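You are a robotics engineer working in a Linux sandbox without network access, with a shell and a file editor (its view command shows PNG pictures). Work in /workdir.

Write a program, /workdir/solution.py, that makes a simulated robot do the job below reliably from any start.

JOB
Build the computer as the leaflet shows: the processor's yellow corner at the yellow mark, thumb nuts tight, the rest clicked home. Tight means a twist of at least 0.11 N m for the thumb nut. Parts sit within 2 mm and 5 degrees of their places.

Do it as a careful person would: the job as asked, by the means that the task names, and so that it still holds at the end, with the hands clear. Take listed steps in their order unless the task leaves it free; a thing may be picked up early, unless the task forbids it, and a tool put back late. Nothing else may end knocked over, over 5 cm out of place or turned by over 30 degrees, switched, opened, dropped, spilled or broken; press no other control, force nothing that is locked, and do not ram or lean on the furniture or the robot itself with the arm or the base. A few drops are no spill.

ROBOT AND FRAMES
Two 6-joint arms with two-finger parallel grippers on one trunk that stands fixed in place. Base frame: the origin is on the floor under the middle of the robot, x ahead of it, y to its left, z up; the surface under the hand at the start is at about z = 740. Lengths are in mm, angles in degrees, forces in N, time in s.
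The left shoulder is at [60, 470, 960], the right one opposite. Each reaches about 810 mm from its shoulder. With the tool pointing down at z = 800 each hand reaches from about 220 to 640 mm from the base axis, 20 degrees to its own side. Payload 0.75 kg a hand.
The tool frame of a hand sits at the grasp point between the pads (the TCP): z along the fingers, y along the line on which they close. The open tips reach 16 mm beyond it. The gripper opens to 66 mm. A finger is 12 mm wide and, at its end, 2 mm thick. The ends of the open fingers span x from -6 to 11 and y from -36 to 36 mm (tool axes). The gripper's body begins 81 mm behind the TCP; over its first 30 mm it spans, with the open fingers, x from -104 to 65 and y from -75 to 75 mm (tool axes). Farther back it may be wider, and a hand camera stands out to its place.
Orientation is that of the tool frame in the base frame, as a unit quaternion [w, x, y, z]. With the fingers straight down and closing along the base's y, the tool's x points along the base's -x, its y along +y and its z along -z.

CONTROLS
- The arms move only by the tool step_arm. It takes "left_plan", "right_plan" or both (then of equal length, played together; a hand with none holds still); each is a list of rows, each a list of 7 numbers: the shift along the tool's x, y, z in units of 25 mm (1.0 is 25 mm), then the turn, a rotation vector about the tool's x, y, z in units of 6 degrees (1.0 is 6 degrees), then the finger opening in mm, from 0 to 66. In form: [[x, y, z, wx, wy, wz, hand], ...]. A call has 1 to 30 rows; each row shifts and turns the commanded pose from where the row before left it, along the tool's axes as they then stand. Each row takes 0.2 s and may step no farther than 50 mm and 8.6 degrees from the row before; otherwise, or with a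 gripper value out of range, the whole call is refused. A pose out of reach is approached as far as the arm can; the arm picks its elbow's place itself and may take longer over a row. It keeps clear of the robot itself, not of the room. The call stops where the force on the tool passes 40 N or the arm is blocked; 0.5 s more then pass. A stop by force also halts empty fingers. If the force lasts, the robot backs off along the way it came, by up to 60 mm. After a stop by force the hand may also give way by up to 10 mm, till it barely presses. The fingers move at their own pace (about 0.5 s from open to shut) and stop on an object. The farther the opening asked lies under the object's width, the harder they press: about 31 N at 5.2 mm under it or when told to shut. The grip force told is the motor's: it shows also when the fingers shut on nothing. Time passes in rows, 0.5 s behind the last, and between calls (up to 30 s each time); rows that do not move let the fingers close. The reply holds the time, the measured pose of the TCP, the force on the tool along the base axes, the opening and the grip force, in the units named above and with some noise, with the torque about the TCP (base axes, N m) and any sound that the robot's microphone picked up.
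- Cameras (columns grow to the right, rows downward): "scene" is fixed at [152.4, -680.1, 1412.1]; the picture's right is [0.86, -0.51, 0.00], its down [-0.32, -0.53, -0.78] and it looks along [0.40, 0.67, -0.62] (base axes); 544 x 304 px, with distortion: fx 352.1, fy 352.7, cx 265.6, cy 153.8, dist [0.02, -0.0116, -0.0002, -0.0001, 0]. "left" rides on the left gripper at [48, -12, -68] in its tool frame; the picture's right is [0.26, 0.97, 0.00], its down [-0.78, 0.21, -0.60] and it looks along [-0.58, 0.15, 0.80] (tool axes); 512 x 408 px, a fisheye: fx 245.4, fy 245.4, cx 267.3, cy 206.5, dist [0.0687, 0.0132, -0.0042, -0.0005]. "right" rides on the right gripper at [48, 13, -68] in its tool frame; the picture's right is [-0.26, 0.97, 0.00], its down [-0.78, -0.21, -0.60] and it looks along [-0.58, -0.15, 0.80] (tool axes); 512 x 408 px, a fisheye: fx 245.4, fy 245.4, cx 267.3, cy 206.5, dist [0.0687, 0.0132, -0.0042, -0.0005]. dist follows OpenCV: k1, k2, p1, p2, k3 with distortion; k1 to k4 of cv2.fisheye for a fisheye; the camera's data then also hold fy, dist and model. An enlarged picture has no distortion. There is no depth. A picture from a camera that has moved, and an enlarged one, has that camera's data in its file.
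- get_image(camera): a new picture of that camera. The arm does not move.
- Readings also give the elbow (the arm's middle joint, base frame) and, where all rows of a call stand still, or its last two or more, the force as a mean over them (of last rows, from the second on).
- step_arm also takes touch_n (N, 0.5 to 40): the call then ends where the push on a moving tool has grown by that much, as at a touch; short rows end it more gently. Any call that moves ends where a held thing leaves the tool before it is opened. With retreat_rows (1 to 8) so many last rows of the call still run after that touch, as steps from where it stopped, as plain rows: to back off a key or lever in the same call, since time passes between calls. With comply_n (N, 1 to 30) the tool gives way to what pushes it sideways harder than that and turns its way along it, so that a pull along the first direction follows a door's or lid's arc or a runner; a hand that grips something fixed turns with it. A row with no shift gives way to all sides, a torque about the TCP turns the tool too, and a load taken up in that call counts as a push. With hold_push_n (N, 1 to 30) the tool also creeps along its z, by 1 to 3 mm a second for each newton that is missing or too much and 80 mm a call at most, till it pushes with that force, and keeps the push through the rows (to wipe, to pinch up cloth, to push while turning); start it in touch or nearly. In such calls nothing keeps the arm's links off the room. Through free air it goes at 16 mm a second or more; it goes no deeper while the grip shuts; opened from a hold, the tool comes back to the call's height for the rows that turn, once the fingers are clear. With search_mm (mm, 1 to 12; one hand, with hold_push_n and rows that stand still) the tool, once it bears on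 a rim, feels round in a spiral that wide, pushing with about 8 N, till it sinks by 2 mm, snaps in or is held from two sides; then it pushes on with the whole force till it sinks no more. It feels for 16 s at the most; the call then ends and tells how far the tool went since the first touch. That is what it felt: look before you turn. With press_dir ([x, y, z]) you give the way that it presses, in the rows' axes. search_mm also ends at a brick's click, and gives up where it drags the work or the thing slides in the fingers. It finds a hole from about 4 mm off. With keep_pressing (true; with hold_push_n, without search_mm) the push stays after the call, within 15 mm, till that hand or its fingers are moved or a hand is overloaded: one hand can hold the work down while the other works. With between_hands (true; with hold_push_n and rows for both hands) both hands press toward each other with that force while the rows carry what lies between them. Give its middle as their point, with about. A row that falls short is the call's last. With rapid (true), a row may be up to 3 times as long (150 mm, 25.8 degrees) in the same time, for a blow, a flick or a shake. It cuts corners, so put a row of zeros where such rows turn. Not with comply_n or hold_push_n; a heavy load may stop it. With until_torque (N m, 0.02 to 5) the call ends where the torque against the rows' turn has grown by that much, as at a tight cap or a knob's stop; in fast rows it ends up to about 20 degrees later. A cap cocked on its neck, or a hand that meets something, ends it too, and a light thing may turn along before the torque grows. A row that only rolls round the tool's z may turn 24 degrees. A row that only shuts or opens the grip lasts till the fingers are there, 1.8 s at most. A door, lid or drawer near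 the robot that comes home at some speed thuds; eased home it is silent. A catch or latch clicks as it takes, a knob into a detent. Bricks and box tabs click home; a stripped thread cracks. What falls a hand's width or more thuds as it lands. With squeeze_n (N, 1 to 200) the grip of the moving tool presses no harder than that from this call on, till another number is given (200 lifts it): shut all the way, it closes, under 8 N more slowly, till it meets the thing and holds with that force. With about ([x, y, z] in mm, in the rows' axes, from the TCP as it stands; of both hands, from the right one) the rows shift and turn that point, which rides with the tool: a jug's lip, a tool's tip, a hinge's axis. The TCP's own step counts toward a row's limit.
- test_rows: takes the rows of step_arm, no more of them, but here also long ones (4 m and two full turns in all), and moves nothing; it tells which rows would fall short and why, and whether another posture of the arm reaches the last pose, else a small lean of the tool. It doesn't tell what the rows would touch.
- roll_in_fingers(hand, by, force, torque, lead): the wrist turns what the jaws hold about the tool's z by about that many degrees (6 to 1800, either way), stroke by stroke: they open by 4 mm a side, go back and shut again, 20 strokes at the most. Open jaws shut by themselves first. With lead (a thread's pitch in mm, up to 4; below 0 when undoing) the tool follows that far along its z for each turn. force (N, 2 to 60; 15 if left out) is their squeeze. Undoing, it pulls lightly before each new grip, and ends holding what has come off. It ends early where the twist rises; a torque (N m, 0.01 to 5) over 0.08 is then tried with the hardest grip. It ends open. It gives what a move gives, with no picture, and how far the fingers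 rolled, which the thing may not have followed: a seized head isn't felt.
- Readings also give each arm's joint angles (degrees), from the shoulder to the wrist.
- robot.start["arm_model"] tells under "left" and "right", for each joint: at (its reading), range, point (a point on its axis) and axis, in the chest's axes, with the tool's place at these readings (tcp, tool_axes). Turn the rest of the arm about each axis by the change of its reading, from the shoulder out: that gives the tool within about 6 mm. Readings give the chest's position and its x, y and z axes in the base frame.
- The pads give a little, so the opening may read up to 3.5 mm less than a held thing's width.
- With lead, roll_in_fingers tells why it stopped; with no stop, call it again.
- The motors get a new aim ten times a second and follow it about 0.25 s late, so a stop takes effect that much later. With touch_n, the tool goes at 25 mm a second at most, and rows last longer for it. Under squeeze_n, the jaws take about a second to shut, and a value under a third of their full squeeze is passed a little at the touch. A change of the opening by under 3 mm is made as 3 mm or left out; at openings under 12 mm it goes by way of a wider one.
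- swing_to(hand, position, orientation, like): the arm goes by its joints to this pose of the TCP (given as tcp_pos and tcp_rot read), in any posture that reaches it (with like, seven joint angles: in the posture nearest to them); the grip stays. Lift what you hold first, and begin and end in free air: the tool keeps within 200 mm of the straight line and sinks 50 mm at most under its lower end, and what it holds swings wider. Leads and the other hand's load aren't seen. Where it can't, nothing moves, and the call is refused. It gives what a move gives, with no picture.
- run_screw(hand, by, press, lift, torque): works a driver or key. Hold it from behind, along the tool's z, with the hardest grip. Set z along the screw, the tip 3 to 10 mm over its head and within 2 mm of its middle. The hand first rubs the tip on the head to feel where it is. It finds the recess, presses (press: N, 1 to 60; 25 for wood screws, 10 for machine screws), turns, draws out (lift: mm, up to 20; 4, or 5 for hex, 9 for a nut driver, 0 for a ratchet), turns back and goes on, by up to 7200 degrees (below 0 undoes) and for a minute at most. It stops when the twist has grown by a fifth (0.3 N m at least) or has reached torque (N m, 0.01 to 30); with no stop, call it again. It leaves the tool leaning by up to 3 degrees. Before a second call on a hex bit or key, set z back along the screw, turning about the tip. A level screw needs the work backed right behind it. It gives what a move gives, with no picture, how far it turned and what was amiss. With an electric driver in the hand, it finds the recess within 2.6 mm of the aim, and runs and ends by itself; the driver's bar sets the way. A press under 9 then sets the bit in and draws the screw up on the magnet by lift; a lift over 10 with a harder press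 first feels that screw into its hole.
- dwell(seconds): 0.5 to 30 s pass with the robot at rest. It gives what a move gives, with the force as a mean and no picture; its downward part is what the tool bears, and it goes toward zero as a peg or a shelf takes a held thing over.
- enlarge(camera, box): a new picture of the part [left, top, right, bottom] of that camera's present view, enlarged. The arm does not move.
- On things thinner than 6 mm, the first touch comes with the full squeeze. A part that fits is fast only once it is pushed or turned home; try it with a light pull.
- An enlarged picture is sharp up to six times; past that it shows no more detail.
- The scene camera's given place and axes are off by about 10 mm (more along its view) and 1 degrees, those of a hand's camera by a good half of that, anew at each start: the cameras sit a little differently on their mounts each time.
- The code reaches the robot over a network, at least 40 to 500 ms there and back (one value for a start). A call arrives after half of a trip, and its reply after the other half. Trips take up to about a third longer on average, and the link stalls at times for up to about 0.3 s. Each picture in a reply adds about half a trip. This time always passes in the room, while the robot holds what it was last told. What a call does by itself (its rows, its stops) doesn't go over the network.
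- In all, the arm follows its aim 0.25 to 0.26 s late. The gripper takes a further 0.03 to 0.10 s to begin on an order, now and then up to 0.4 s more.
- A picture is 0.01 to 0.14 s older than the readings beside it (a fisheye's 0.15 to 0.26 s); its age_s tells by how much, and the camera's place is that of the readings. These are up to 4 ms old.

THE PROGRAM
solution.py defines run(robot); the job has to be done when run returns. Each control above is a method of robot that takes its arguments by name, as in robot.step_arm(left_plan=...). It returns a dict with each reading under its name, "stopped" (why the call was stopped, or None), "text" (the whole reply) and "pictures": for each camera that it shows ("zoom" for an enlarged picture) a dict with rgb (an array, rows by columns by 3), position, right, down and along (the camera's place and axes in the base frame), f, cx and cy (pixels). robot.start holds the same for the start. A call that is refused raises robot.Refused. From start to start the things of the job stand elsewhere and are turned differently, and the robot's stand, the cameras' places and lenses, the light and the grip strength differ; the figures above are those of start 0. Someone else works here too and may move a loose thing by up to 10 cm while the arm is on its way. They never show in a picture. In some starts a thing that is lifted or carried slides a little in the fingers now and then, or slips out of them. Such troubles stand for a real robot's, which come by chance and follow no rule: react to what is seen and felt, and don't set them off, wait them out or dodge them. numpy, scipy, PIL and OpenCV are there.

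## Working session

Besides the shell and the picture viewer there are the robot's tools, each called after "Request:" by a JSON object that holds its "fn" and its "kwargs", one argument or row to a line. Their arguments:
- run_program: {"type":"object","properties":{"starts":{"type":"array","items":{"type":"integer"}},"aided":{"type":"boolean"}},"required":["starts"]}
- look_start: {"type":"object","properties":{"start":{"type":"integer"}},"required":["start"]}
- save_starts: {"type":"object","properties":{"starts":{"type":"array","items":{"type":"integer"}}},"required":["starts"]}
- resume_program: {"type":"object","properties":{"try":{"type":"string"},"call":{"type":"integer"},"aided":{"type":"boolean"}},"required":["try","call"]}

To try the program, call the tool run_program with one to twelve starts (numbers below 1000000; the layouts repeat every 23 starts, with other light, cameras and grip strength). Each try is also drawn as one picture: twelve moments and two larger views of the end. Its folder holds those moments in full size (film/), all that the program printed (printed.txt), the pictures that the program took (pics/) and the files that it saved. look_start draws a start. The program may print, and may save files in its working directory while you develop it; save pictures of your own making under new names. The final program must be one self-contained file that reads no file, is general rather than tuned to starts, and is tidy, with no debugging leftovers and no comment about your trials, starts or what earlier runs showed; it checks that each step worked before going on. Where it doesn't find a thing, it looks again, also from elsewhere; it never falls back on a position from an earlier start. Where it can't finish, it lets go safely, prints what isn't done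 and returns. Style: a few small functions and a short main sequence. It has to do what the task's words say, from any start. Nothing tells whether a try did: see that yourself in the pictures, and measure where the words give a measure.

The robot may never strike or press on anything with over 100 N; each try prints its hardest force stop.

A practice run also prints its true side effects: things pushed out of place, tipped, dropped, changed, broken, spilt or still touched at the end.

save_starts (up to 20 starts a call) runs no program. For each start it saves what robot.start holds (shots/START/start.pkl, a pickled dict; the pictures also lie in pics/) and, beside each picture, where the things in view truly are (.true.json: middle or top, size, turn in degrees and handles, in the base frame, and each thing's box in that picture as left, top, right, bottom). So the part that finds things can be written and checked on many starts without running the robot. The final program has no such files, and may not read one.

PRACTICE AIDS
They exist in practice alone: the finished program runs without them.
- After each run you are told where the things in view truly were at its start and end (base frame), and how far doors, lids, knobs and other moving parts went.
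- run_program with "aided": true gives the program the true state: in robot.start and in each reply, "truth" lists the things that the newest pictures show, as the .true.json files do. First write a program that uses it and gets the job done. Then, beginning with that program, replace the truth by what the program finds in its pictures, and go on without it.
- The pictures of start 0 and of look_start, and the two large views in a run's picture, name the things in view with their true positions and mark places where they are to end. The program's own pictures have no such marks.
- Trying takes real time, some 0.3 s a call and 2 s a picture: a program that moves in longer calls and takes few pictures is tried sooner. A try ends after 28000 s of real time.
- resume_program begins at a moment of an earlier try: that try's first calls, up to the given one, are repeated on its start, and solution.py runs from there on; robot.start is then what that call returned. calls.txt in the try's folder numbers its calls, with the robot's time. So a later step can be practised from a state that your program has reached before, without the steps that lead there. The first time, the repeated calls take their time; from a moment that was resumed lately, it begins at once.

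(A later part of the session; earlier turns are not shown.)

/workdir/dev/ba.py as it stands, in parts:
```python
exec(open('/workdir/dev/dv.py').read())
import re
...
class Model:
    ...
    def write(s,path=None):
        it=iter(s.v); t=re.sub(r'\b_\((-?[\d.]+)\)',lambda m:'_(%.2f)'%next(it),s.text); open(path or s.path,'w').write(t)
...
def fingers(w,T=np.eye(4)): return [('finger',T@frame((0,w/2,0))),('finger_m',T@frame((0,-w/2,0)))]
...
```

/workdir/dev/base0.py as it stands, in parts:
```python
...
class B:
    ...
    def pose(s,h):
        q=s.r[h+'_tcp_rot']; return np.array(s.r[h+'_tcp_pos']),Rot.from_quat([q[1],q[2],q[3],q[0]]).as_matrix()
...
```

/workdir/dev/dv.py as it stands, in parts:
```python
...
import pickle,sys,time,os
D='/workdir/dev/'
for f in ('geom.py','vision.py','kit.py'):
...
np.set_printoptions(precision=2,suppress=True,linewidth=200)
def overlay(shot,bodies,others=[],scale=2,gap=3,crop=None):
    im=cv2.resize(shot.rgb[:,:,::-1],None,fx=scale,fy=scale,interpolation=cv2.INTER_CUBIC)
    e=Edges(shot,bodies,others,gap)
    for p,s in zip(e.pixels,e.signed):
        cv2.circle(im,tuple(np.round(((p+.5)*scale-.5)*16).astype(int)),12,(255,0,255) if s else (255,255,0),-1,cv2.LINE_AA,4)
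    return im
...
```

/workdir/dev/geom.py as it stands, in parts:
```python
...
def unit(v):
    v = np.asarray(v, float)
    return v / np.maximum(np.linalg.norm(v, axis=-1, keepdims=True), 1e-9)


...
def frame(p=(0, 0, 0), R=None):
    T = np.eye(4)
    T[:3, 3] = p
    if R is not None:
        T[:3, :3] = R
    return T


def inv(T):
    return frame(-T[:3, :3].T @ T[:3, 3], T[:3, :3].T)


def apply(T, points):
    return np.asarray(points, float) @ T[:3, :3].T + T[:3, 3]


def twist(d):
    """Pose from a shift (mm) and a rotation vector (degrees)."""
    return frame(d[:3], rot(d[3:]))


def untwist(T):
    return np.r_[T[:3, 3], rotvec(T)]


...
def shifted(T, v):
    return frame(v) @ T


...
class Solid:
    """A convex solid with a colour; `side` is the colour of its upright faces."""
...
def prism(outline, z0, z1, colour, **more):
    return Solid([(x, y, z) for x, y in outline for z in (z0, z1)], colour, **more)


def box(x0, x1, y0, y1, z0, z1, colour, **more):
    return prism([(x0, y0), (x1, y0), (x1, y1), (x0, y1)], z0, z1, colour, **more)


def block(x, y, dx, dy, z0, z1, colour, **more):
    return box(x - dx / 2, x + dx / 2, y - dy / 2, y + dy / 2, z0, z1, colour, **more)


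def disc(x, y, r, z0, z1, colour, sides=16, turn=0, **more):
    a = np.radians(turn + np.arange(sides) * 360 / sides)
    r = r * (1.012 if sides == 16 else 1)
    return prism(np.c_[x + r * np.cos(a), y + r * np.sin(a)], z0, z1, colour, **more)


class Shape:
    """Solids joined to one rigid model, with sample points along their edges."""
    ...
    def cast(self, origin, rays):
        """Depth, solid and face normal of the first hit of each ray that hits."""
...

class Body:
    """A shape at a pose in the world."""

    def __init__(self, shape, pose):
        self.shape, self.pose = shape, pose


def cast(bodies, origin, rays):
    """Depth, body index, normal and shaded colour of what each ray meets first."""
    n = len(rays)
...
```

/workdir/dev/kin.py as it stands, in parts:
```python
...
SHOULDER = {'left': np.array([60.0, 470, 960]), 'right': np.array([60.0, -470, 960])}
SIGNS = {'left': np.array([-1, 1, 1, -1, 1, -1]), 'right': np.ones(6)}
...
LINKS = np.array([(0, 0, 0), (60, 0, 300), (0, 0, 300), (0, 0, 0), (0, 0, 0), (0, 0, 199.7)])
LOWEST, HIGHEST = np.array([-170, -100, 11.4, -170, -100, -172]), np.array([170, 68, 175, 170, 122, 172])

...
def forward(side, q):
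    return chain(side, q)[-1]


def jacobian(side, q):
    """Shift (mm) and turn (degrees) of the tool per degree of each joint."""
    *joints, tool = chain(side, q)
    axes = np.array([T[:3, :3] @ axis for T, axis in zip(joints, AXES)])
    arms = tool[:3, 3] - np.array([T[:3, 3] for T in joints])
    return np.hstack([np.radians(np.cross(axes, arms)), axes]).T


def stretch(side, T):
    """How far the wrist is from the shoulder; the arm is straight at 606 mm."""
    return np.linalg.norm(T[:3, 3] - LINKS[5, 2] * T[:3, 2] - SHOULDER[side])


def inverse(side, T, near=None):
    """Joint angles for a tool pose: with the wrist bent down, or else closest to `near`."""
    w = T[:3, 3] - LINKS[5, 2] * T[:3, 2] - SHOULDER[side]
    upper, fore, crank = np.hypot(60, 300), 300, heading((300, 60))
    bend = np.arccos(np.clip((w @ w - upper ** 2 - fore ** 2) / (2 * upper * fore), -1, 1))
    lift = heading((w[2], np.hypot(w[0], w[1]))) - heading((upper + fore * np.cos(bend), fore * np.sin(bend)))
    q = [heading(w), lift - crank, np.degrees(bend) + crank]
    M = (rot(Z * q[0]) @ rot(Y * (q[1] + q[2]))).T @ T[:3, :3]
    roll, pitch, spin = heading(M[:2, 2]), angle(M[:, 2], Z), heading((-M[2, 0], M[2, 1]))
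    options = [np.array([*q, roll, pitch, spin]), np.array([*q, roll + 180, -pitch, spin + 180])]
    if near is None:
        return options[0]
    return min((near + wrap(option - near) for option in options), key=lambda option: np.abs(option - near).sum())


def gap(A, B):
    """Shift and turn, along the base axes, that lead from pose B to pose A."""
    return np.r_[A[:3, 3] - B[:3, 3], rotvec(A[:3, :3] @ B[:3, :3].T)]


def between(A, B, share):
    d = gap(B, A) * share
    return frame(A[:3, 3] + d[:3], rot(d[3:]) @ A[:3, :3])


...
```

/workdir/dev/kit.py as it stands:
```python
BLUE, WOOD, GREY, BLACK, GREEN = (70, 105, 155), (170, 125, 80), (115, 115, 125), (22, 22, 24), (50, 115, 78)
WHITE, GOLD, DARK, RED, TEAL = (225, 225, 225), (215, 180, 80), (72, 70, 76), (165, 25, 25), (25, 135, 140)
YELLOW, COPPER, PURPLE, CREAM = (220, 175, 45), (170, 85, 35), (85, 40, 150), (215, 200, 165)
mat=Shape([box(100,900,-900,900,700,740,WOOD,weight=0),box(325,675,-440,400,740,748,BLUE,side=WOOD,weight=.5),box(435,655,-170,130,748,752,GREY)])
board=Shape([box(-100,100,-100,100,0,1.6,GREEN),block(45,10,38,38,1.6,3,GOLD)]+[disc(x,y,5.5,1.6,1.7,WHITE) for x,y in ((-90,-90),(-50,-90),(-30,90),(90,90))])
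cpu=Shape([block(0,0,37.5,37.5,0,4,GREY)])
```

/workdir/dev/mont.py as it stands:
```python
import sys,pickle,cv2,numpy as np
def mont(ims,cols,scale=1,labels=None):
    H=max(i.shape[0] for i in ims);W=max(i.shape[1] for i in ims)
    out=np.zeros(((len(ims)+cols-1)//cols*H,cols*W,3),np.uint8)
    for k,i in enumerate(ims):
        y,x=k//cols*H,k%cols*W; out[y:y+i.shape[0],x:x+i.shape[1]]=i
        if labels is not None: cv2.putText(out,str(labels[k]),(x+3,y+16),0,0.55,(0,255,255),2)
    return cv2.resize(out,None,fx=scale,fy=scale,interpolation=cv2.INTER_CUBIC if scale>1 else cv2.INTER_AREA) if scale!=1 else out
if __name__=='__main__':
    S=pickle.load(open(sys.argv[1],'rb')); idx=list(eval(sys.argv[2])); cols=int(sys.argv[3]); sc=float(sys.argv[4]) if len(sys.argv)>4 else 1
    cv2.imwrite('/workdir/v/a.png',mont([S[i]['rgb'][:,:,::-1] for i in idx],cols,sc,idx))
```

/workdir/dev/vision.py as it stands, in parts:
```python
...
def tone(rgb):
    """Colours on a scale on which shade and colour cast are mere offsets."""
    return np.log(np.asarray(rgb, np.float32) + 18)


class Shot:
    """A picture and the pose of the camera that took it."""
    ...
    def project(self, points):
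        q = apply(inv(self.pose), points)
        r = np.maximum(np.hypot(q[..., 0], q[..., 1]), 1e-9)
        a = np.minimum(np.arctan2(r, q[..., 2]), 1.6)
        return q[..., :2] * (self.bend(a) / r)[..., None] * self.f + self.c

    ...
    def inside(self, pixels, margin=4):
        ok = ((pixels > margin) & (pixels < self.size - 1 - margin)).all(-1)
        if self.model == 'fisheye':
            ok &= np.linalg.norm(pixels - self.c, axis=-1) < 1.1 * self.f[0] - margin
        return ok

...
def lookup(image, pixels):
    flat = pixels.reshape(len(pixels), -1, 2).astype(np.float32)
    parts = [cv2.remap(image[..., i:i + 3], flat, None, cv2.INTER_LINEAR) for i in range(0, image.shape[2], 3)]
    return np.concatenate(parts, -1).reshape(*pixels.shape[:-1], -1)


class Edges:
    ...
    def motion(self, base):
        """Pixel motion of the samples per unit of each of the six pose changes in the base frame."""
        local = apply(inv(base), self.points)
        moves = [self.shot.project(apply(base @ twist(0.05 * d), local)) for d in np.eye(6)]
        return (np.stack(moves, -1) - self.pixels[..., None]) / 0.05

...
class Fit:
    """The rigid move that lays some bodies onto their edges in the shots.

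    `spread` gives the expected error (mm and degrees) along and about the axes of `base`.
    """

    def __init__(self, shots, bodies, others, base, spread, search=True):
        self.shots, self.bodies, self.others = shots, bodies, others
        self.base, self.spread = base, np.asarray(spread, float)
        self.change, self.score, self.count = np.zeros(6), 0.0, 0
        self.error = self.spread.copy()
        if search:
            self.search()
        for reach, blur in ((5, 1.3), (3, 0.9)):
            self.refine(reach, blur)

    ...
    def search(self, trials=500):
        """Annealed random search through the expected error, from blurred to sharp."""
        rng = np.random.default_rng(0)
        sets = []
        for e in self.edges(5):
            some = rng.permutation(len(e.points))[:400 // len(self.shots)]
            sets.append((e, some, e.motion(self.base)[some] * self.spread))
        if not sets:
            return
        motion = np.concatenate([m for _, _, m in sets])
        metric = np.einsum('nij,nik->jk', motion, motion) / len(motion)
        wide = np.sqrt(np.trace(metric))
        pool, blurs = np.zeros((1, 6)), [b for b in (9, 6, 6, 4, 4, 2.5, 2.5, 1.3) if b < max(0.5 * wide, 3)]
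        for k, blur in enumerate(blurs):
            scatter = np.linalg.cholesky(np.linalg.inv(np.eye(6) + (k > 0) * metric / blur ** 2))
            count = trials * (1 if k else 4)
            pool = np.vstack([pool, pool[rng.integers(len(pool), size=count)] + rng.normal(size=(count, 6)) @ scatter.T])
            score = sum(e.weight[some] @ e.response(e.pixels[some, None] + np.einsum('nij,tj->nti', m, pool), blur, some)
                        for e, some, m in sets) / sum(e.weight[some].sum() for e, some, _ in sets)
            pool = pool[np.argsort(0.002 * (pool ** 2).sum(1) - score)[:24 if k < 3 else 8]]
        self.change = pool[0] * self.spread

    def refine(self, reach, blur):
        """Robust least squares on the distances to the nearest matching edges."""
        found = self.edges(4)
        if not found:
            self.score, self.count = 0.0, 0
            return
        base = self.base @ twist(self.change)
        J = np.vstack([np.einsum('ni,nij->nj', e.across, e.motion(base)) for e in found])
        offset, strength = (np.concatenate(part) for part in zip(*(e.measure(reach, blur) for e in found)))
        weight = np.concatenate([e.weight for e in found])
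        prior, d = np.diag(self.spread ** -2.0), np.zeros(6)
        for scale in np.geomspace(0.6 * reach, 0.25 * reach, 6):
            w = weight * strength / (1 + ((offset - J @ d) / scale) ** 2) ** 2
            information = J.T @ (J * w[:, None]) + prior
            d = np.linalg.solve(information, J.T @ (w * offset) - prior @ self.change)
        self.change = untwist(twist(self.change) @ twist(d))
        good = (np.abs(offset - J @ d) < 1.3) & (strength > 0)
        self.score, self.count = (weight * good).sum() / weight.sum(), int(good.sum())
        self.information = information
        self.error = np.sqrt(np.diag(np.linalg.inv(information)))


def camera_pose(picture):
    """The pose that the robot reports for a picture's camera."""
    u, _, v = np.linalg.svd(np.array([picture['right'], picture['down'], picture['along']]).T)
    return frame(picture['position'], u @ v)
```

View /workdir/v/a.png

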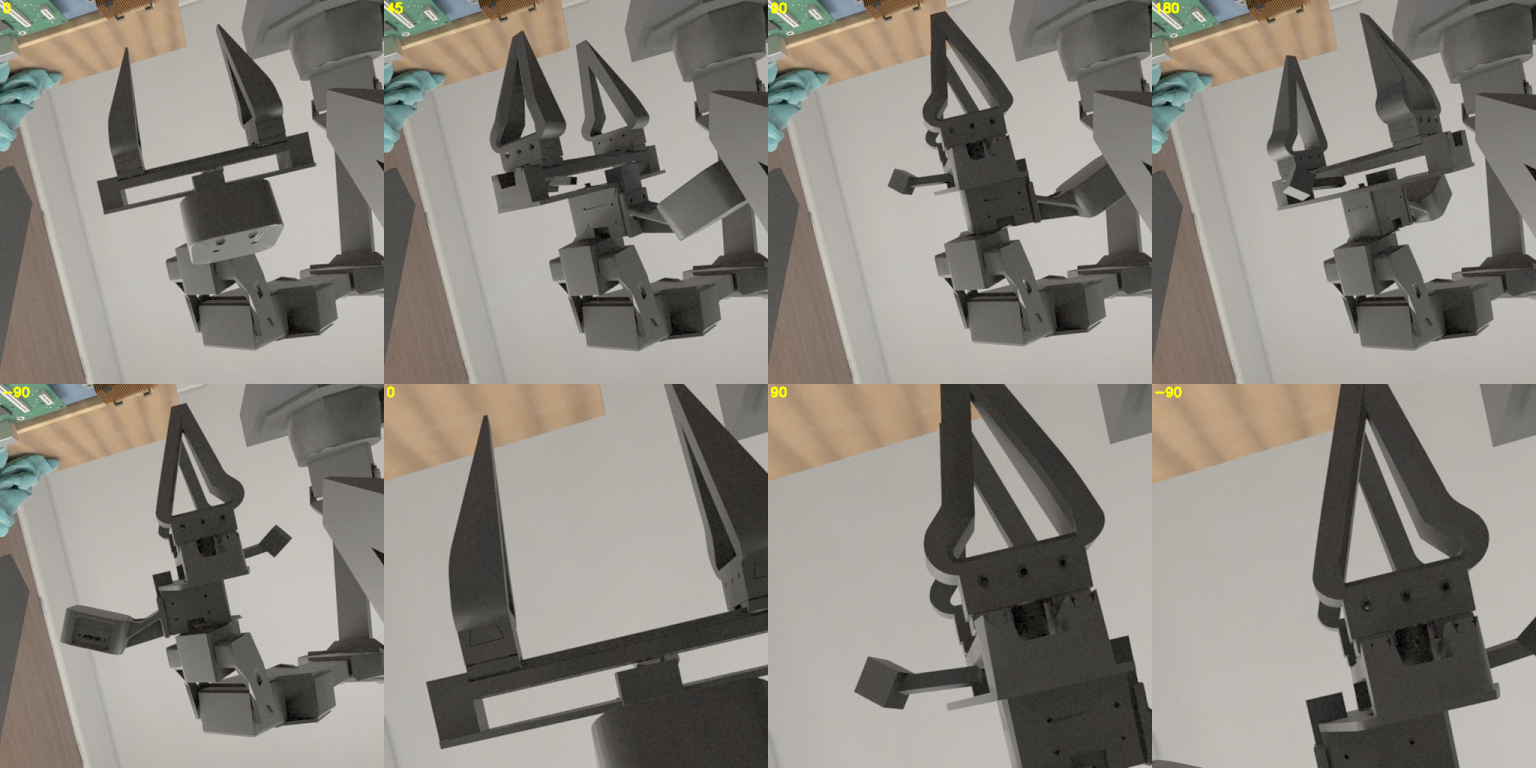

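```bash
cd /workdir/dev; mkdir -p src; cp geom.py src/a_geom.py; cp vision.py src/b_vision.py; cp kin.py src/d_kin.py
python3 - <<'E'
p='src/b_vision.py'; t=open(p).read()
t=t.replace('''    `spread` gives the expected error (mm and degrees) along and about the axes of `base`.
''','''    `spread` gives the expected error (mm and degrees) along and about the axes of `base`:
    six numbers, or the square root of a covariance matrix.
''')
t=t.replace('''        self.base, self.spread = base, np.asarray(spread, float)
        self.change, self.score, self.count = np.zeros(6), 0.0, 0
        self.error = self.spread.copy()
''','''        self.base, self.spread = base, np.diag(spread) if np.ndim(spread) == 1 else spread
        self.change, self.score, self.count = np.zeros(6), 0.0, 0
        self.doubt = self.spread @ self.spread.T
''')
t=t.replace("e.motion(self.base)[some] * self.spread","e.motion(self.base)[some] @ self.spread").replace("self.change = pool[0] * self.spread","self.change = self.spread @ pool[0]")
t=t.replace("prior, d = np.diag(self.spread ** -2.0), np.zeros(6)","prior, d = np.linalg.inv(self.spread @ self.spread.T), np.zeros(6)")
t=t.replace('''        self.information = information
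        self.error = np.sqrt(np.diag(np.linalg.inv(information)))
''','''        self.doubt = np.linalg.inv(information)
''')
open(p,'w').write(t)
p='src/a_geom.py'; t=open(p).read()
t=t.replace('''

class Body:''','''
    def distance(self, points, within=30):
        """Roughly how far each point lies outside the shape."""
        found = np.full(len(points), float(within))
        close = np.flatnonzero(((points > self.low.min(0) - within) & (points < self.high.max(0) + within)).all(1))
        outside = np.maximum(np.maximum(self.low - points[close, None], points[close, None] - self.high), 0)
        boxed = np.linalg.norm(outside, axis=2)
        point, solid = np.nonzero(boxed < within)
        planes = self.planes[solid]
        faced = (np.einsum('nfk,nk->nf', planes[..., :3], points[close[point]]) + planes[..., 3]).max(1, initial=-99)
        np.minimum.at(found, close[point], np.where(faced > 0, np.maximum(faced, boxed[point, solid]), faced))
        return found


class Body:''')
t=t.replace('''        self.shape, self.pose = shape, pose
''','''        self.shape, self.pose = shape, pose

    def distance(self, points):
        return self.shape.distance(apply(inv(self.pose), points))
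''')
open(p,'w').write(t)
p='src/d_kin.py'; t=open(p).read()
t=t.replace("np.clip((w @ w - upper ** 2 - fore ** 2) / (2 * upper * fore), -1, 1)","np.clip((w @ w - upper ** 2 - fore ** 2) / (2 * upper * fore), -1, 0.99)")
t=t.replace("LOWEST, HIGHEST = np.array([-170, -100, 11.4, -170, -100, -172]), np.array([170, 68, 175, 170, 122, 172])","LOWEST, HIGHEST = np.array([-170, -100, 22, -165, -100, -170]), np.array([170, 69, 170, 165, 120, 170])")
open(p,'w').write(t)
E
cat > src/c_kit.py <<'E'


# ---------------------------------------------------------------- the kit
# The world frame is the kit's: its origin is the middle of the mat's top, its axes are the base's.

BLUE, WOOD, GREY, BLACK, GREEN = (70, 105, 155), (165, 120, 80), (115, 115, 125), (24, 24, 26), (50, 115, 78)
WHITE, GOLD, DARK, RED, TEAL = (225, 225, 225), (215, 180, 80), (72, 70, 76), (175, 30, 30), (25, 135, 140)
YELLOW, COPPER, PURPLE, CREAM = (220, 175, 45), (150, 75, 35), (80, 40, 140), (215, 195, 160)
STEEL, LIME, SLATE = (190, 190, 200), (60, 160, 60), (50, 65, 90)
QUARTERS = ((1, 1), (-1, 1), (-1, -1), (1, -1))
BOARD_HOLES = ((-90, -90), (90, 90), (-50, -90), (-30, 90))


def rounded(x, y, dx, dy, r, z0, z1, colour, **more):
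    a = np.radians([0, 30, 60, 90])
    return prism([(x + sx * (dx / 2 - r + r * c), y + sy * (dy / 2 - r + r * s))
                  for sx, sy in QUARTERS for c, s in zip(np.cos(a), np.sin(a))], z0, z1, colour, **more)


def guides(x, y, dx, dy, lx, ly, wall, z0, z1):
    """Four corner brackets round a seat."""
    walls = []
    for sx, sy in QUARTERS:
        px, py = x + sx * dx / 2, y + sy * dy / 2
        walls += [box(px, px + sx * wall, py - sy * ly, py + sy * wall, z0, z1, BLACK, weight=0.5),
                  box(px - sx * lx, px, py, py + sy * wall, z0, z1, BLACK, weight=0.5)]
    return walls


BENCH = Shape([
    box(-215, 400, -800, 800, -40, -8, WOOD, weight=0),
    block(0, 0, 355.5, 831.2, -8, 0, BLUE, side=WOOD, weight=0.5),
    *[box(-180, 180, s * 418.3, s * 432, -8, 12.7, WOOD, weight=0.2) for s in (1, -1)],
    rounded(45, 0, 220, 300, 7.7, 0, 9.6, GREY, side=DARK),
    *[disc(45 + x, 40 + y, 5.45, 9.6, 18, (235, 210, 120), sides=6, side=(130, 100, 35)) for x, y in BOARD_HOLES],
    *[disc(45 + x, 40 + y, 1.7, 18, 29, WHITE, weight=0.5) for x, y in BOARD_HOLES[:2]],
    *[disc(45 + x, 40 + y, 2.2, 18, 24, GREY, weight=0) for x, y in BOARD_HOLES[2:]],
    disc(-30, -110, 13.9, 9.6, 28, DARK, side=BLACK), disc(-30, -110, 9.5, 28, 28.1, (8, 8, 8)),
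    *[block(95, y, 78.6, 15.6, 9.6, 32, BLACK) for y in (-94, -126)],
    *[block(110, y, 78, 15, 0, 17, SLATE, weight=0) for y in (-300, -360)],
    *[block(90, y, 137, 7, 0, 7.9, SLATE, weight=0) for y in (-195, -240)]])
LEAFLET = Shape([box(195, 400, -300, 300, -8, 300, WHITE, weight=0)])

BOARD = Shape([
    block(0, 0, 200, 200, 0, 2, GREEN),
    block(42, 12, 38.3, 38.3, 2, 3.8, GOLD), *guides(42, 12, 38.5, 38.5, 8.3, 8.3, 1.4, 2, 6.2),
    block(-16, 25, 20.3, 70, 2, 4, DARK), *guides(-16, 25, 20.3, 70.4, 1, 26.2, 3.2, 2, 4.1),
    prism([(10.8, 31.4), (10.8, 43.3), (22.7, 43.3)], 2, 2.1, YELLOW),
    block(-84, -50, 27.7, 29.2, 2, 6.3, GREY),
    block(-88, 46.5, 8, 31.8, 2, 8.8, WHITE), block(-52, 16, 8, 92.8, 2, 8.8, WHITE),
    *[block(31, y, 136.5, 6.5, 2, 8, BLACK, weight=0.3) for y in (-65, -87)],
    box(-14.8, 75, 76.2, 100, 2, 29.2, STEEL, side=(35, 70, 50)),
    *[disc(42, y, 4.5, 2, 13.8, WHITE, side=(20, 60, 35), weight=0.5) for y in (-40, 64)],
    *[disc(42, y, 2, 13.8, 25, STEEL, weight=0) for y in (-40, 64)],
    *[disc(88, 12 * k - 22, 3.1, 2, 9.6, WHITE, side=(20, 60, 35)) for k in range(7)],
    *[disc(x, y, r, 2, z, colour) for x, y in BOARD_HOLES for r, z, colour in ((5.7, 2.1, WHITE), (2.85, 2.2, BLACK))]])
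PROCESSOR = Shape([block(0, 0, 38, 38, 0, 1.3, GREEN), block(0, 0, 33.8, 33.8, 1.3, 4, (165, 165, 160)),
                   prism([(-16.5, 16.5), (-16.5, 3.5), (-3.5, 16.5)], 4, 4.1, (240, 215, 80))])
COOLER = Shape([block(0, 0, 36, 36, 0, 9.4, COPPER, weight=0), block(0, 0, 52.2, 78.4, 9.4, 31.8, COPPER, weight=0.6),
                block(0, 0, 18, 119.8, 6.5, 8.5, STEEL), *[disc(0, y, 3.05, 8.5, 8.6, BLACK) for y in (52, -52)],
                *guides(0, 0, 51.3, 51.3, 9.6, 9.6, 1.6, 31.8, 36)])
FAN = Shape([rounded(0, 0, 50.1, 50.1, 3, 0, 15.2, CREAM, side=(130, 115, 90)), disc(0, 0, 22.9, 15.2, 15.3, (45, 42, 38))])
SINK = Shape([block(0, 0, 22, 72, 0, 3, (45, 25, 95), weight=0.5), block(0, 0, 20.3, 72, 3, 13.5, PURPLE, side=(40, 20, 90))])
NUT = Shape([disc(0, 0, 5.15, 0, 29.2, RED, side=(130, 15, 15)), disc(0, 0, 8.5, 29.2, 43, RED, side=(130, 15, 15))])
MEMORY = Shape([block(0, 0, 132.6, 7.3, 6.1, 35.9, RED), box(-66.3, -34.5, -3.65, 3.65, 35.9, 36, WHITE),
                block(0, 0, 131, 1.4, 0, 6.1, GOLD, weight=0)])
GRAPHICS = Shape([block(0, 0, 16, 162, 5, 70.2, DARK, side=(45, 47, 55)), block(0, 0, 1.6, 88, 0, 5, GOLD, weight=0)])
SOUND = Shape([block(0, 0, 11.8, 107.4, 7.3, 56.7, YELLOW), block(0, 0, 1.6, 26, 0, 7.3, GOLD, weight=0)])
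DRIVE = Shape([block(0, 0, 69.6, 6.9, 0, 100, TEAL)])
BUTTON = Shape([disc(0, 0, 9, 0, 17, SLATE, weight=0.3), disc(0, 0, 11.95, 17, 23.5, LIME, side=(40, 115, 45)),
                disc(0, 0, 8, 23.5, 25.5, LIME, weight=0)])

FINGER = [Solid([(x, y, 15) for x in (-2.2, 7.8) for y in (0, 1.4)]
                + [(x, y, -39) for x in (-20.4, 19.3) for y in (4.8, 22.9)], BLACK),
          Solid([(x, y, z) for z, xs, ys in ((-39, (-20.4, 19.3), (4.8, 22.9)), (-52, (-25, 29), (6, 28)),
                                             (-81, (-22, 22), (8, 28))) for x in xs for y in ys], BLACK, weight=0)]
FINGERS = Shape(FINGER), Shape([Solid(s.points * [1, -1, 1], BLACK, weight=s.weight) for s in FINGER])
PALM = Shape([box(-22, 22, -75, 75, -108, -81, BLACK, weight=0), box(-30, 30, -32, 32, -215, -108, BLACK, weight=0),
              box(-104, -30, -23, 23, -140, -96, BLACK, weight=0)])
E
cat > src/e_arm.py <<'E'


# ---------------------------------------------------------------- arm control

KIT_AT = np.array([500.0, -20, 748])
STIFFNESS = np.array([1050, 3800, 4500, 700, 1200, 400])
EYES = {'left': twist([47.7, -12.2, -68.2, -31.1, -24.05, 72.35]), 'right': twist([47.7, 12.7, -68.3, -25.72, -33.42, 100.78])}
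PINCH = np.array([2.8, 0, 10])
OPEN = 66
# The errors of an arm's readings: joint offsets, flex of shoulder and elbow, place of the base, play in the joints.
OFFSET, FLEX, BASE, PLAY = slice(0, 6), slice(6, 8), slice(8, 11), slice(11, 17)
PLAY_SIZE = np.array([0.08, 0.08, 0.08, 0.15, 0.15, 0.15])


class Trouble(Exception):
    """A step did not go as it should."""


class Arm:
    """One arm: its readings, the joint angles it is told, and what pictures have taught about its errors."""

    def __init__(self, robot, side):
        self.robot, self.side, self.eye = robot, side, EYES[side]
        self.errors = np.r_[np.zeros(8), -KIT_AT, np.zeros(6)]
        self.doubt = np.diag(np.r_[1.5, 1.2, 1.5, 2.5, 2.5, 2.5, 1, 1, 15, 15, 1, PLAY_SIZE] ** 2)
        self.edges = np.zeros((2, 6))
        self.opening, self.held, self.grasp, self.aim, self.heard = OPEN, None, None, None, ''
        self.q = None
        self.read(robot.start)

    def read(self, reply):
        side = self.side
        w, *v = reply[side + '_tcp_rot']
        q = np.delete(reply[side + '_joint angles'], 2) * SIGNS[side]
        self.refine(q, frame(reply[side + '_tcp_pos'], Rotation.from_quat([*v, w]).as_matrix()))
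        self.force, self.moment = np.array(reply[side + '_force']), np.array(reply[side + '_moment'])
        self.width = reply[side + '_grip_width']

    def refine(self, q, tool):
        """Take in joint readings, sharpened by the finer reading of the tool's pose."""
        J = jacobian(self.side, q)
        q = q + np.linalg.solve(J.T @ J + 2 * np.eye(6), J.T @ gap(tool, forward(self.side, q)))
        if self.q is not None:
            keep = np.ones(17)
            keep[PLAY] = np.exp(-np.abs(q - self.q) / 6 - 0.05)
            self.errors, self.doubt = self.errors * keep, self.doubt * np.outer(keep, keep)
            self.doubt[PLAY, PLAY] += np.diag((1 - keep[PLAY] ** 2) * PLAY_SIZE ** 2)
        self.q = q

    def levers(self, q):
        """The lever (m) that a weight at the tool has on each joint."""
        return -np.degrees(jacobian(self.side, q)[2]) / 1000

    def joint_errors(self, q):
        """The matrix that turns the errors into angles at the joints."""
        M = np.zeros((6, 17))
        M[:, OFFSET] = M[:, PLAY] = np.eye(6)
        M[1:3, FLEX] = np.diag(self.levers(q)[1:3] - [0.5, 0.3])
        return M

    def true(self, q):
        return shifted(forward(self.side, q + self.joint_errors(q) @ self.errors), self.errors[BASE])

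    @property
    def tool(self):
        return self.true(self.q)

    @property
    def shoulder(self):
        return SHOULDER[self.side] + self.errors[BASE]

    def solve(self, T, near=None):
        """The joint readings at which the tool truly stands at T."""
        q = inverse(self.side, shifted(T, -self.errors[BASE]), near)
        return q - self.joint_errors(q) @ self.errors

    def margin(self, T, near=None):
        """How many degrees the tightest joint has to spare at T."""
        if stretch(self.side, shifted(T, -self.errors[BASE])) > 603:
            return -99.0
        q = self.solve(T, near)
        return min((q - LOWEST).min(), (HIGHEST - q).min(), abs(q[4]) - 8)

    def sensitivity(self):
        H = jacobian(self.side, self.q) @ self.joint_errors(self.q)
        H[:3, BASE] = np.eye(3)
        return H

    def learn(self, tool, doubt):
        """Kalman update from a sighting of the tool's true pose."""
        H = self.sensitivity()
        gain = self.doubt @ H.T @ np.linalg.inv(H @ self.doubt @ H.T + doubt)
        self.errors = self.errors + gain @ gap(tool, self.tool)
        self.doubt = self.doubt - gain @ H @ self.doubt

    def bodies(self):
        tool = self.tool
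        return [Body(shape, tool @ frame(Y * s * self.width / 2)) for shape, s in zip(FINGERS, (1, -1))] + [Body(PALM, tool)]

    def slack(self, q):
        """How far the command must lead each joint to move it down and up its scale, against weight and friction."""
        lever = self.levers(q)
        sag = -lever * [0, 2.35, 1.4, 3.5, 3, 0]
        friction = np.array([0.25, 0.21 + abs(lever[1]), 0.35, 0.15, 0.17, 0.3])
        return np.array([sag - friction, sag + friction]) + self.edges

    def call(self, control, **arguments):
        reply = getattr(self.robot, control)(**arguments)
        self.read(reply)
        self.heard += ' '.join(line for line in reply['text'].splitlines() if 'sound' in line or 'click' in line)
        if self.held:
            self.held.pose = self.tool @ inv(self.grasp)
        return reply

    def swing(self, aim):
        T = forward(self.side, aim)
        *v, w = Rotation.from_matrix(T[:3, :3]).as_quat()
        self.call('swing_to', hand=self.side, position=T[:3, 3].tolist(), orientation=[w, *v],
                  like=np.insert(aim * SIGNS[self.side], 2, 0).tolist())
        self.aim = aim

    def send(self, aims, **options):
        """Play commanded joint angles as rows."""
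        rows, last = [], self.aim
        for aim in aims:
            aim = np.clip(aim, LOWEST - [4, 3, 8, 9, 4, 4], HIGHEST + [4, 0.9, 6, 9, 5, 4])
            d = gap(forward(self.side, aim), forward(self.side, last))
            count = int(max(np.linalg.norm(d[:3]) / 42, np.linalg.norm(d[3:]) / 7.5, np.abs(aim - last).max() / 12)) + 1
            steps = np.linspace(last, aim, count + 1)
            for a, b in zip(steps, steps[1:]):
                d = untwist(inv(forward(self.side, a)) @ forward(self.side, b))
                rows.append((b, [*(d[:3] / 25).tolist(), *(d[3:] / 6).tolist(), float(self.opening)]))
            last = aim
        for start in range(0, len(rows), 30):
            some = rows[start:start + 30]
            reply = self.call('step_arm', **{self.side + '_plan': [row for _, row in some]}, **options)
            self.aim = some[-1][0]
            if reply['stopped']:
                self.aim = self.q + self.slack(self.q).mean(0)
                self.synced = False
                raise Trouble('the %s arm stopped: %s' % (self.side, reply['stopped']))

    def follow(self, path, free=True, **options):
        """Move through joint readings, leading each joint by its slack; in free air, learn that slack."""
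        lead, last, aims, heading_ = self.aim - self.q, self.q, [], np.zeros(6)
        for q in path:
            lead = np.clip(lead + 10 * (q - last), *self.slack(q))
            heading_ = np.clip(heading_ + q - last, -0.3, 0.3)
            aims.append(q + lead)
            last = q
        before = self.q
        self.send(aims, **options)
        if free:
            beyond = self.aim - self.q - self.slack(self.q)
            moved = heading_ * (np.abs(self.q - before) > 0.15)
            self.edges = np.clip(self.edges + 0.6 * beyond * [(moved < -0.2) | (beyond[0] < 0), (moved > 0.2) | (beyond[1] > 0)],
                                 -0.7, 0.7)

    def line(self, start, goal, pace):
        """Joint readings along a straight line, `pace` mm apart and closer toward the end."""
        d = gap(goal, start)
        count = int(max(np.linalg.norm(d[:3]), 4 * np.linalg.norm(d[3:])) / pace) + 1
        shares = np.r_[np.arange(1, count) / count, 1 - 0.4 / count, 1 - 0.12 / count, 1]
        path = [self.q]
        for share in shares:
            path.append(self.solve(between(start, goal, share), path[-1]))
        return path[1:]

    def move(self, goal, pace=10, free=True):
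        self.follow(self.line(self.tool, goal, pace), free)

    def settle(self, goal, point=PINCH, within=(0.5, 2.0), tries=5):
        """Nudge the tool until a point of it is close enough to its goal, sideways and in height."""
        for _ in range(tries):
            miss = apply(goal, point) - apply(self.tool, point)
            if np.hypot(*miss[:2]) < within[0] and abs(miss[2]) < within[1] and np.abs(gap(goal, self.tool)[3:]).max() < 0.7:
                return True
            self.follow([self.solve(goal, self.q)] * 2)
        return False

    def grip(self, opening, squeeze=200):
        self.opening = float(np.clip(opening, 0, OPEN))
        self.send([self.aim], squeeze_n=squeeze)
E
cat > src/f_scene.py <<'E'


# ---------------------------------------------------------------- the scene as the robot knows it

class Scene:
    """The bench, the parts and both arms, kept in line with the hand cameras' pictures."""

    def __init__(self, robot):
        self.robot = robot
        self.bench, self.leaflet = Body(BENCH, frame()), Body(LEAFLET, frame())
        self.parts = [Part(kind, home) for kind in KINDS for home in kind.homes]
        self.arms = [Arm(robot, side) for side in SHOULDER]

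    def other(self, arm):
        return self.arms[arm is self.arms[0]]

    def hands(self):
        return [body for arm in self.arms for body in arm.bodies()]

    def picture(self, arm, point=None, radius=None):
        """The whole view of a hand's camera, or an enlarged one of a ball round a point."""
        camera = arm.tool @ arm.eye
        if point is None:
            picture = self.robot.get_image(camera=arm.side)['pictures'][arm.side]
            arm.refine(arm.q, camera_pose(picture) @ inv(EYES[arm.side]))
            return Shot(picture, arm.tool @ arm.eye)
        wide = Shot(self.robot.start['pictures'][arm.side], camera)
        half = np.clip(wide.f[0] * radius / np.linalg.norm(point - camera[:3, 3]), 40, 130)
        middle = np.clip(wide.project(point), half, wide.size - half)
        reply = self.robot.enlarge(camera=arm.side, box=[int(v) for v in (*(middle - half), *(middle + half))])
        return Shot(reply['pictures']['zoom'], camera)

    def locate(self, arm, shots, without=()):
        """Find the camera among the things whose places are sure, and learn the arm's errors from that."""
        marks = [self.bench] + [part for part in self.parts if part.sure and part not in without]
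        others = self.hands() + [part for part in self.parts if part not in marks and part.seen]
        for widen in (1.3, 3):
            H, tool = arm.sensitivity(), arm.tool
            spread = widen * np.linalg.cholesky(H @ arm.doubt @ H.T + np.diag([1, 1, 1, 0.1, 0.1, 0.1]))
            fit = Fit(shots, marks, others, frame(tool[:3, 3]), spread)
            if fit.score > 0.45 and fit.count > 60:
                arm.learn(inv(fit.move) @ tool, 4 * fit.doubt + np.diag([0.02, 0.02, 0.02, 0.004, 0.004, 0.004]))
                break
        for shot in shots:
            shot.pose = arm.tool @ arm.eye
        if arm.held:
            arm.held.pose = arm.tool @ inv(arm.grasp)
        return fit.score > 0.45

    def look(self, arm, point=None, radius=45, without=()):
        shots = [self.picture(arm)]
        self.locate(arm, shots, without)
        if point is not None:
            shots.append(self.picture(arm, point, radius))
        return shots

    def calibrate_eye(self, arm, shots):
        """Find where the camera sits on its hand from the outline of the open fingers."""
        for spread in ([5, 5, 6, 0.4, 0.4, 0.4], [3, 3, 4, 0.3, 0.3, 0.3]):
            for shot in shots:
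                shot.pose = arm.tool @ arm.eye
            fit = Fit(shots, arm.bodies()[:2], [], shots[0].pose, spread)
            arm.eye = inv(arm.tool) @ inv(fit.move) @ shots[0].pose

    def find_kit(self, shots):
        """Shift the kit under the first pictures until its colours match them."""
        xs, ys = np.meshgrid(np.arange(-200, 200, 14.0), np.arange(-440, 440, 14.0))
        eye = np.array([0, 0, 5000.0])
        rays = unit(np.c_[xs.ravel(), ys.ravel(), np.zeros(xs.size)] - eye)
        depth, _, _, colour = cast([self.bench] + self.parts, eye, rays)
        points, model = eye + rays * depth[:, None], hue(colour)
        shifts = np.array([(x, y, 0) for x in range(-120, 121, 10) for y in range(-180, 181, 10)], float)
        total = np.zeros(len(shifts))
        for shot in shots:
            pixels = shot.project(points + shifts[:, None])
            seen = lookup(cv2.GaussianBlur(shot.rgb, (0, 0), 4), pixels)
            w = (shot.inside(pixels) & (seen.max(-1) > 55))[..., None]
            a, b = (w * (v - (w * v).sum(1, keepdims=True) / (1 + w.sum(1, keepdims=True))) for v in (hue(seen), model))
            total += (a * b).sum((1, 2)) / np.sqrt(((a * a).sum((1, 2)) + 3) * ((b * b).sum((1, 2)) + 3))
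        for arm in self.arms:
            arm.errors[BASE] -= shifts[total.argmax()]
E
cat >> src/b_vision.py <<'E'


def hue(rgb):
    """Colour without its brightness."""
    t = tone(rgb)
    return t - t.mean(-1, keepdims=True)
E
cat >> src/c_kit.py <<'E'


class Kind:
    """A kind of part: its shape, where the kit keeps it and how it can be held."""

    def __init__(self, name, shape, homes):
        self.name, self.shape, self.homes = name, shape, homes


KINDS = [
    Kind('motherboard', BOARD, [(50, 290, 12)]),
    Kind('processor', PROCESSOR, [(-115, 210, 10)]),
    Kind('cooler', COOLER, [(-115, 330, 0)]),
    Kind('thumb nut', NUT, [(-120, y, 0) for y in (135, 83, 31, -21)]),
    Kind('fan', FAN, [(-120, -90, 0)]),
    Kind('heat sink', SINK, [(-135, -185, 0)]),
    Kind('memory stick', MEMORY, [(90, -195, 2), (90, -240, 2)]),
    Kind('sound card', SOUND, [(-85, -320.7, 2)]),
    Kind('graphics card', GRAPHICS, [(-20, -317.6, 2)]),
    Kind('power button', BUTTON, [(-140, -290, 0)]),
    Kind('drive', DRIVE, [(110, -300, 0), (110, -360, 0)])]


class Part(Body):
    """A part; `seen` tells that its place is roughly known, `sure` that it can serve as a landmark."""

    def __init__(self, kind, home):
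        super().__init__(kind.shape, frame(home))
        self.kind, self.seen, self.sure, self.fitted = kind, True, True, False
E
cat > lib.py <<'E'
# loads the solution's modules for offline work
import glob,pickle,sys,time,os,json
for f in sorted(glob.glob('/workdir/dev/src/*.py')): exec(compile(open(f).read(),f,'exec'),globals())
sys.path.insert(0,'/workdir/dev')
from mont import mont
np.set_printoptions(precision=2,suppress=True,linewidth=200)
_t=open('/workdir/dev/dv.py').read(); exec(_t[_t.index('def overlay'):])
class Fake:
    def __init__(s,n): s.start=pickle.load(open(f'/workdir/shots/{n}/start.pkl','rb'))
OFF={2:(50,0),9:(50,0),19:(50,0),5:(0,-50),16:(0,-50),21:(0,-50),7:(50,-50),8:(0,50),18:(0,50),17:(0,-100),22:(0,100)}
E
cat > t16.py <<'E'
exec(open('lib.py').read())
G=[]
for n in range(40):
    r=Fake(n); sc=Scene(r); t=time.time()
    shots=[Shot(r.start['pictures'][a.side],a.tool@a.eye) for a in sc.arms]
    G.append([untwist(inv(forward(a.side,a.q)@EYES[a.side])@camera_pose(r.start['pictures'][a.side])) for a in sc.arms])
    for a,s in zip(sc.arms,shots): sc.calibrate_eye(a,[s]); s.pose=a.tool@a.eye
    sc.find_kit(shots); off=np.array([*OFF.get(n%23,(0,0)),0])
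    out=[n,-sc.arms[0].errors[BASE]-KIT_AT-off]
    for a,s in zip(sc.arms,shots):
        for k in range(2):
            s.pose=a.tool@a.eye; ok=sc.locate(a,[s])
        f=Fit([s],[sc.bench]+sc.parts,sc.hands(),a.tool,[1,1,1,.3,.3,.3],False)
        out+=[ok,round(f.score,2),(-a.errors[BASE]-KIT_AT-off).round(0),a.errors[OFFSET].round(1)]
    print(*out,round(time.time()-t,1))
print(np.mean(G,0),np.std(G,0))
E
python3 t16.py
```

```text
0 [10.  0.  0.] True 0.76 [ 4. -1.  0.] [ 0.3  0.2 -0.  -0.8 -0.9  0.6] True 0.64 [-4.  0. -0.] [-0.2  0.1 -0.2  1.3  1.7 -0.9] 4.3
1 [-10.   0.   0.] True 0.73 [ 9. -0.  0.] [-0.5  0.1  0.1  1.4 -2.5 -2.1] True 0.7 [3. 2. 0.] [ 0.8 -0.1  0.3 -1.4 -1.2 -1.2] 4.3
2 [10.  0.  0.] True 0.57 [-3. -0. -0.] [ 0.3  0.  -0.  -0.8  1.   1.9] False 0.05 [10.  0.  0.] [0. 0. 0. 0. 0. 0.] 3.5
3 [0. 0. 0.] True 0.71 [7. 0. 0.] [ 0.2  0.1  0.1  0.4 -0.6 -1.9] True 0.67 [4. 2. 0.] [ 0.4 -0.1  0.  -1.1 -1.1 -0.9] 3.9
4 [ 20. -20.   0.] True 0.61 [-6. -8. -0.] [-1.   0.4 -0.3 -0.5  0.   6.1] True 0.62 [ 2.  4. -0.] [-1.2 -1.  -1.1  4.3  1.8 -2.5] 4.1
5 [0. 0. 0.] True 0.67 [-1.  1.  0.] [-0.2  0.2  0.2  0.4  0.6  0.6] True 0.62 [ 9. -4.  0.] [ 0.6 -0.1 -0.  -1.9 -2.1 -0.4] 3.8
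6 [-10.  10.   0.] True 0.78 [-3. -0.  0.] [-0.4 -0.1  0.4  1.2  1.   0.7] True 0.76 [ 2. -6.  0.] [ 1.1  0.2  0.1 -4.4  0.2  1.1] 3.9
7 [10. 10.  0.] True 0.73 [ 0. -2. -0.] [ 1.1 -0.   0.2 -2.5  0.7  0.7] True 0.8 [ 5. -2.  0.] [-0.5  0.3 -0.   0.7 -0.8  3. ] 3.9
8 [-10.  30.   0.] True 0.61 [ 1. -6.  0.] [ 1.3 -0.7  0.2 -6.3 -1.5 -1.7] True 0.66 [ 1.  8. -0.] [ 0.6  0.1 -0.3 -1.7 -0.   2.5] 4.1
9 [10. 10.  0.] True 0.63 [-0. -3.  0.] [ 0.7 -0.   0.1 -3.  -0.3  1.7] True 0.67 [ 4. -0. -0.] [-0.   0.2 -0.2 -0.2 -0.2  0.7] 4.0
10 [ 10. -10.   0.] True 0.68 [ 0. -2. -0.] [-0.3  0.4  0.1  0.8  0.2  1.6] True 0.71 [-8.  5. -0.] [-0.5  0.   0.1  3.6  2.  -3.2] 4.2
11 [ 0. 10.  0.] True 0.68 [-0. -0.  0.] [-0.3  0.1  0.3  1.1  0.2  2.2] True 0.7 [-1. -3. -0.] [-0.   0.2 -0.  -1.   1.6  1.9] 4.4
12 [-10. -10.   0.] True 0.73 [3. 0. 0.] [-1.7  0.4  0.1  4.  -1.7  0.4] True 0.57 [ 3. -4.  0.] [-0.2 -0.5 -0.1  1.2 -0.7  1.3] 4.5
13 [-10.  20.   0.] True 0.67 [ 8. -1.  0.] [ 0.5  0.1  0.4 -2.2 -2.1 -2.5] True 0.66 [ 4. -3.  0.] [ 1.1  0.2 -0.  -3.6 -0.8  1.6] 4.6
14 [ 0. 10.  0.] True 0.65 [14.  8.  0.] [ 0.8 -0.   0.   1.2 -1.5 -4.8] True 0.6 [-3.  2. -0.] [ 0.1  0.  -0.1  0.1  1.4  0.4] 4.1
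15 [ 0. 20.  0.] True 0.75 [-0.  1.  0.] [-0.1 -0.1  0.3  1.   0.7  3.1] True 0.71 [-0. -0. -0.] [-0.   0.2 -0.1 -0.6  0.9  3.2] 4.2
16 [ 0. 20.  0.] True 0.69 [ 4. -4.  0.] [-0.3  0.1  0.2 -0.3 -1.9  3.5] True 0.6 [ 3. -1.  0.] [ 1.3  0.1 -0.1 -3.1 -0.7  0.4] 4.2
17 [10.  0.  0.] True 0.59 [-6. -5. -0.] [ 1.4 -0.3  0.  -5.   1.5  0.7] True 0.63 [ 4. -3. -0.] [-0.6 -0.  -0.3  0.6  0.2  1.5] 4.5
18 [-10. -20.   0.] True 0.66 [ 1. -0. -0.] [-1.5  0.2 -0.1  3.6 -0.1 -0.5] True 0.64 [6. 4. 0.] [-0.3 -0.3  0.4  2.6 -2.6 -0.5] 4.3
19 [  0. -10.   0.] True 0.62 [2. 4. 0.] [-0.4  0.4  0.1  2.7  0.2 -1.1] True 0.66 [-3.  2. -0.] [ 0.  -0.1  0.1  1.1  1.1 -2.2] 4.1
20 [10.  0.  0.] True 0.66 [ 3.  5. -0.] [ 0.7  0.1  0.   0.5  1.1 -1.2] True 0.68 [ 2. -2. -0.] [-0.6  0.1 -0.2  1.   0.6  1.2] 4.5
21 [  0. -10.   0.] True 0.71 [-10.   5.  -0.] [-0.6  0.3  0.4  3.   3.1  1.7] True 0.67 [ 6. -0.  0.] [-0.3 -0.2  0.2  1.  -1.3  0.1] 4.4
22 [-10. -30.   0.] True 0.72 [-4. -4. -0.] [-1.8  0.3 -0.   3.6  0.8 -0. ] True 0.69 [-11. -22.  -0.] [-0.9 -0.4 -0.9  2.3 -0.6  1.5] 3.6
23 [10.  0.  0.] True 0.76 [ 6. -3.  0.] [ 0.2  0.1  0.  -0.6 -1.2  0.6] True 0.66 [-2.  3. -0.] [-0.2  0.1 -0.1  1.5  1.2 -1.2] 4.4
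24 [-10.   0.   0.] True 0.71 [ 8. -0.  0.] [-0.5  0.1  0.   1.2 -2.4 -2.1] True 0.7 [ 2. -3.  0.] [ 1.  -0.   0.1 -1.8 -0.5 -0.8] 4.5
25 [10.  0.  0.] True 0.59 [-3. -5. -0.] [ 0.3  0.1  0.1 -1.   0.5  2.1] True 0.64 [-2. -2. -0.] [ 0.3  0.3 -0.  -1.2  1.1 -1.9] 4.5
26 [0. 0. 0.] True 0.67 [6. 1. 0.] [ 0.2  0.1  0.1  0.6 -0.6 -1.9] True 0.63 [ 3.  0. -0.] [ 0.8 -1.  -1.1 -1.3  1.1 -1.9] 4.4
27 [ 20. -20.   0.] True 0.62 [-4. -8. -0.] [-1.   0.4 -0.3 -0.2 -0.3  6.3] True 0.7 [ 4.  2. -0.] [-1.4 -0.1 -0.   4.  -0.  -1.4] 4.4
28 [-10.   0.   0.] True 0.66 [-3. -3.  0.] [-0.6  0.1  0.3  0.3  0.2  0.5] True 0.6 [ 6. -6.  0.] [ 0.9 -0.2 -0.1 -2.1 -1.3  0.3] 4.4
29 [-10.  20.   0.] True 0.73 [-1.  4.  0.] [-0.1 -0.2  0.5  1.4  1.3  1. ] True 0.66 [ 2. -5. -0.] [ 1.3  0.1 -0.1 -4.2  0.3  1.1] 4.9
30 [10. 10.  0.] True 0.68 [-1. -1. -0.] [ 1.1  0.1  0.2 -2.6  0.8  0.5] True 0.65 [4. 1. 0.] [-0.6  0.2 -0.2  1.2 -0.5  2.7] 4.7
31 [ 0. 20.  0.] True 0.62 [ 4. -7.  0.] [ 1.6 -0.5  0.1 -6.3 -1.5 -1.4] True 0.64 [ 2. -2. -0.] [ 0.4  0.2 -0.2 -2.4  0.4  2.6] 4.7
32 [10. 10.  0.] True 0.72 [ 1. -5.  0.] [ 0.8 -0.1 -0.  -3.1 -0.3  1.9] True 0.71 [4. 0. 0.] [-0.   0.3 -0.1 -0.3 -0.5  0.6] 4.5
33 [ 10. -20.   0.] True 0.75 [-2. -3. -0.] [-0.5  0.4 -0.1  0.7  0.3  1.4] True 0.64 [-6.  3. -0.] [-0.6 -0.1  0.   3.4  2.1 -3.3] 4.1
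34 [ 0. 10.  0.] True 0.7 [-1.  0.  0.] [-0.2  0.1  0.3  0.9  0.5  2.1] True 0.72 [-2. -3. -0.] [ 0.   0.2  0.  -1.1  1.6  2. ] 4.2
35 [-10. -10.   0.] True 0.7 [ 3. -0.  0.] [-1.5  0.4  0.1  3.5 -1.8  0.6] True 0.76 [ 2. -2.  0.] [-0.2 -0.4  0.   1.4 -0.9  1.3] 4.1
36 [-10.  10.   0.] True 0.71 [ 7. -2.  0.] [ 0.5  0.1  0.4 -2.1 -2.2 -2.7] True 0.68 [ 6. -6.  0.] [ 0.9  0.1  0.1 -4.  -0.8  1.6] 4.0
37 [10. 10.  0.] True 0.65 [18.  6.  0.] [ 1.2 -0.  -0.   1.3 -1.7 -4.3] True 0.69 [-3.  0. -0.] [-0.   0.2 -0.3  0.1  1.6  0.2] 4.0
38 [ 0. 10.  0.] True 0.76 [-3. -0. -0.] [-0.3 -0.   0.3  0.7  0.8  2.8] True 0.69 [-0. -3. -0.] [-0.3  0.2  0.  -0.7  0.8  2.9] 4.1
39 [-10.  20.   0.] True 0.7 [-0. -5.  0.] [-0.8 -0.   0.4 -0.5 -1.6  3. ] True 0.62 [ 4. -3.  0.] [ 1.3  0.1  0.1 -3.6 -0.8  0.7] 4.1
[[-0.31  0.08  0.16 -0.04  0.02  0.02]
 [-0.07  0.05  0.09 -0.02  0.01  0.05]] [[0.69 0.64 0.46 0.06 0.05 0.05]
 [0.2  0.2  0.15 0.07 0.05 0.06]]
```

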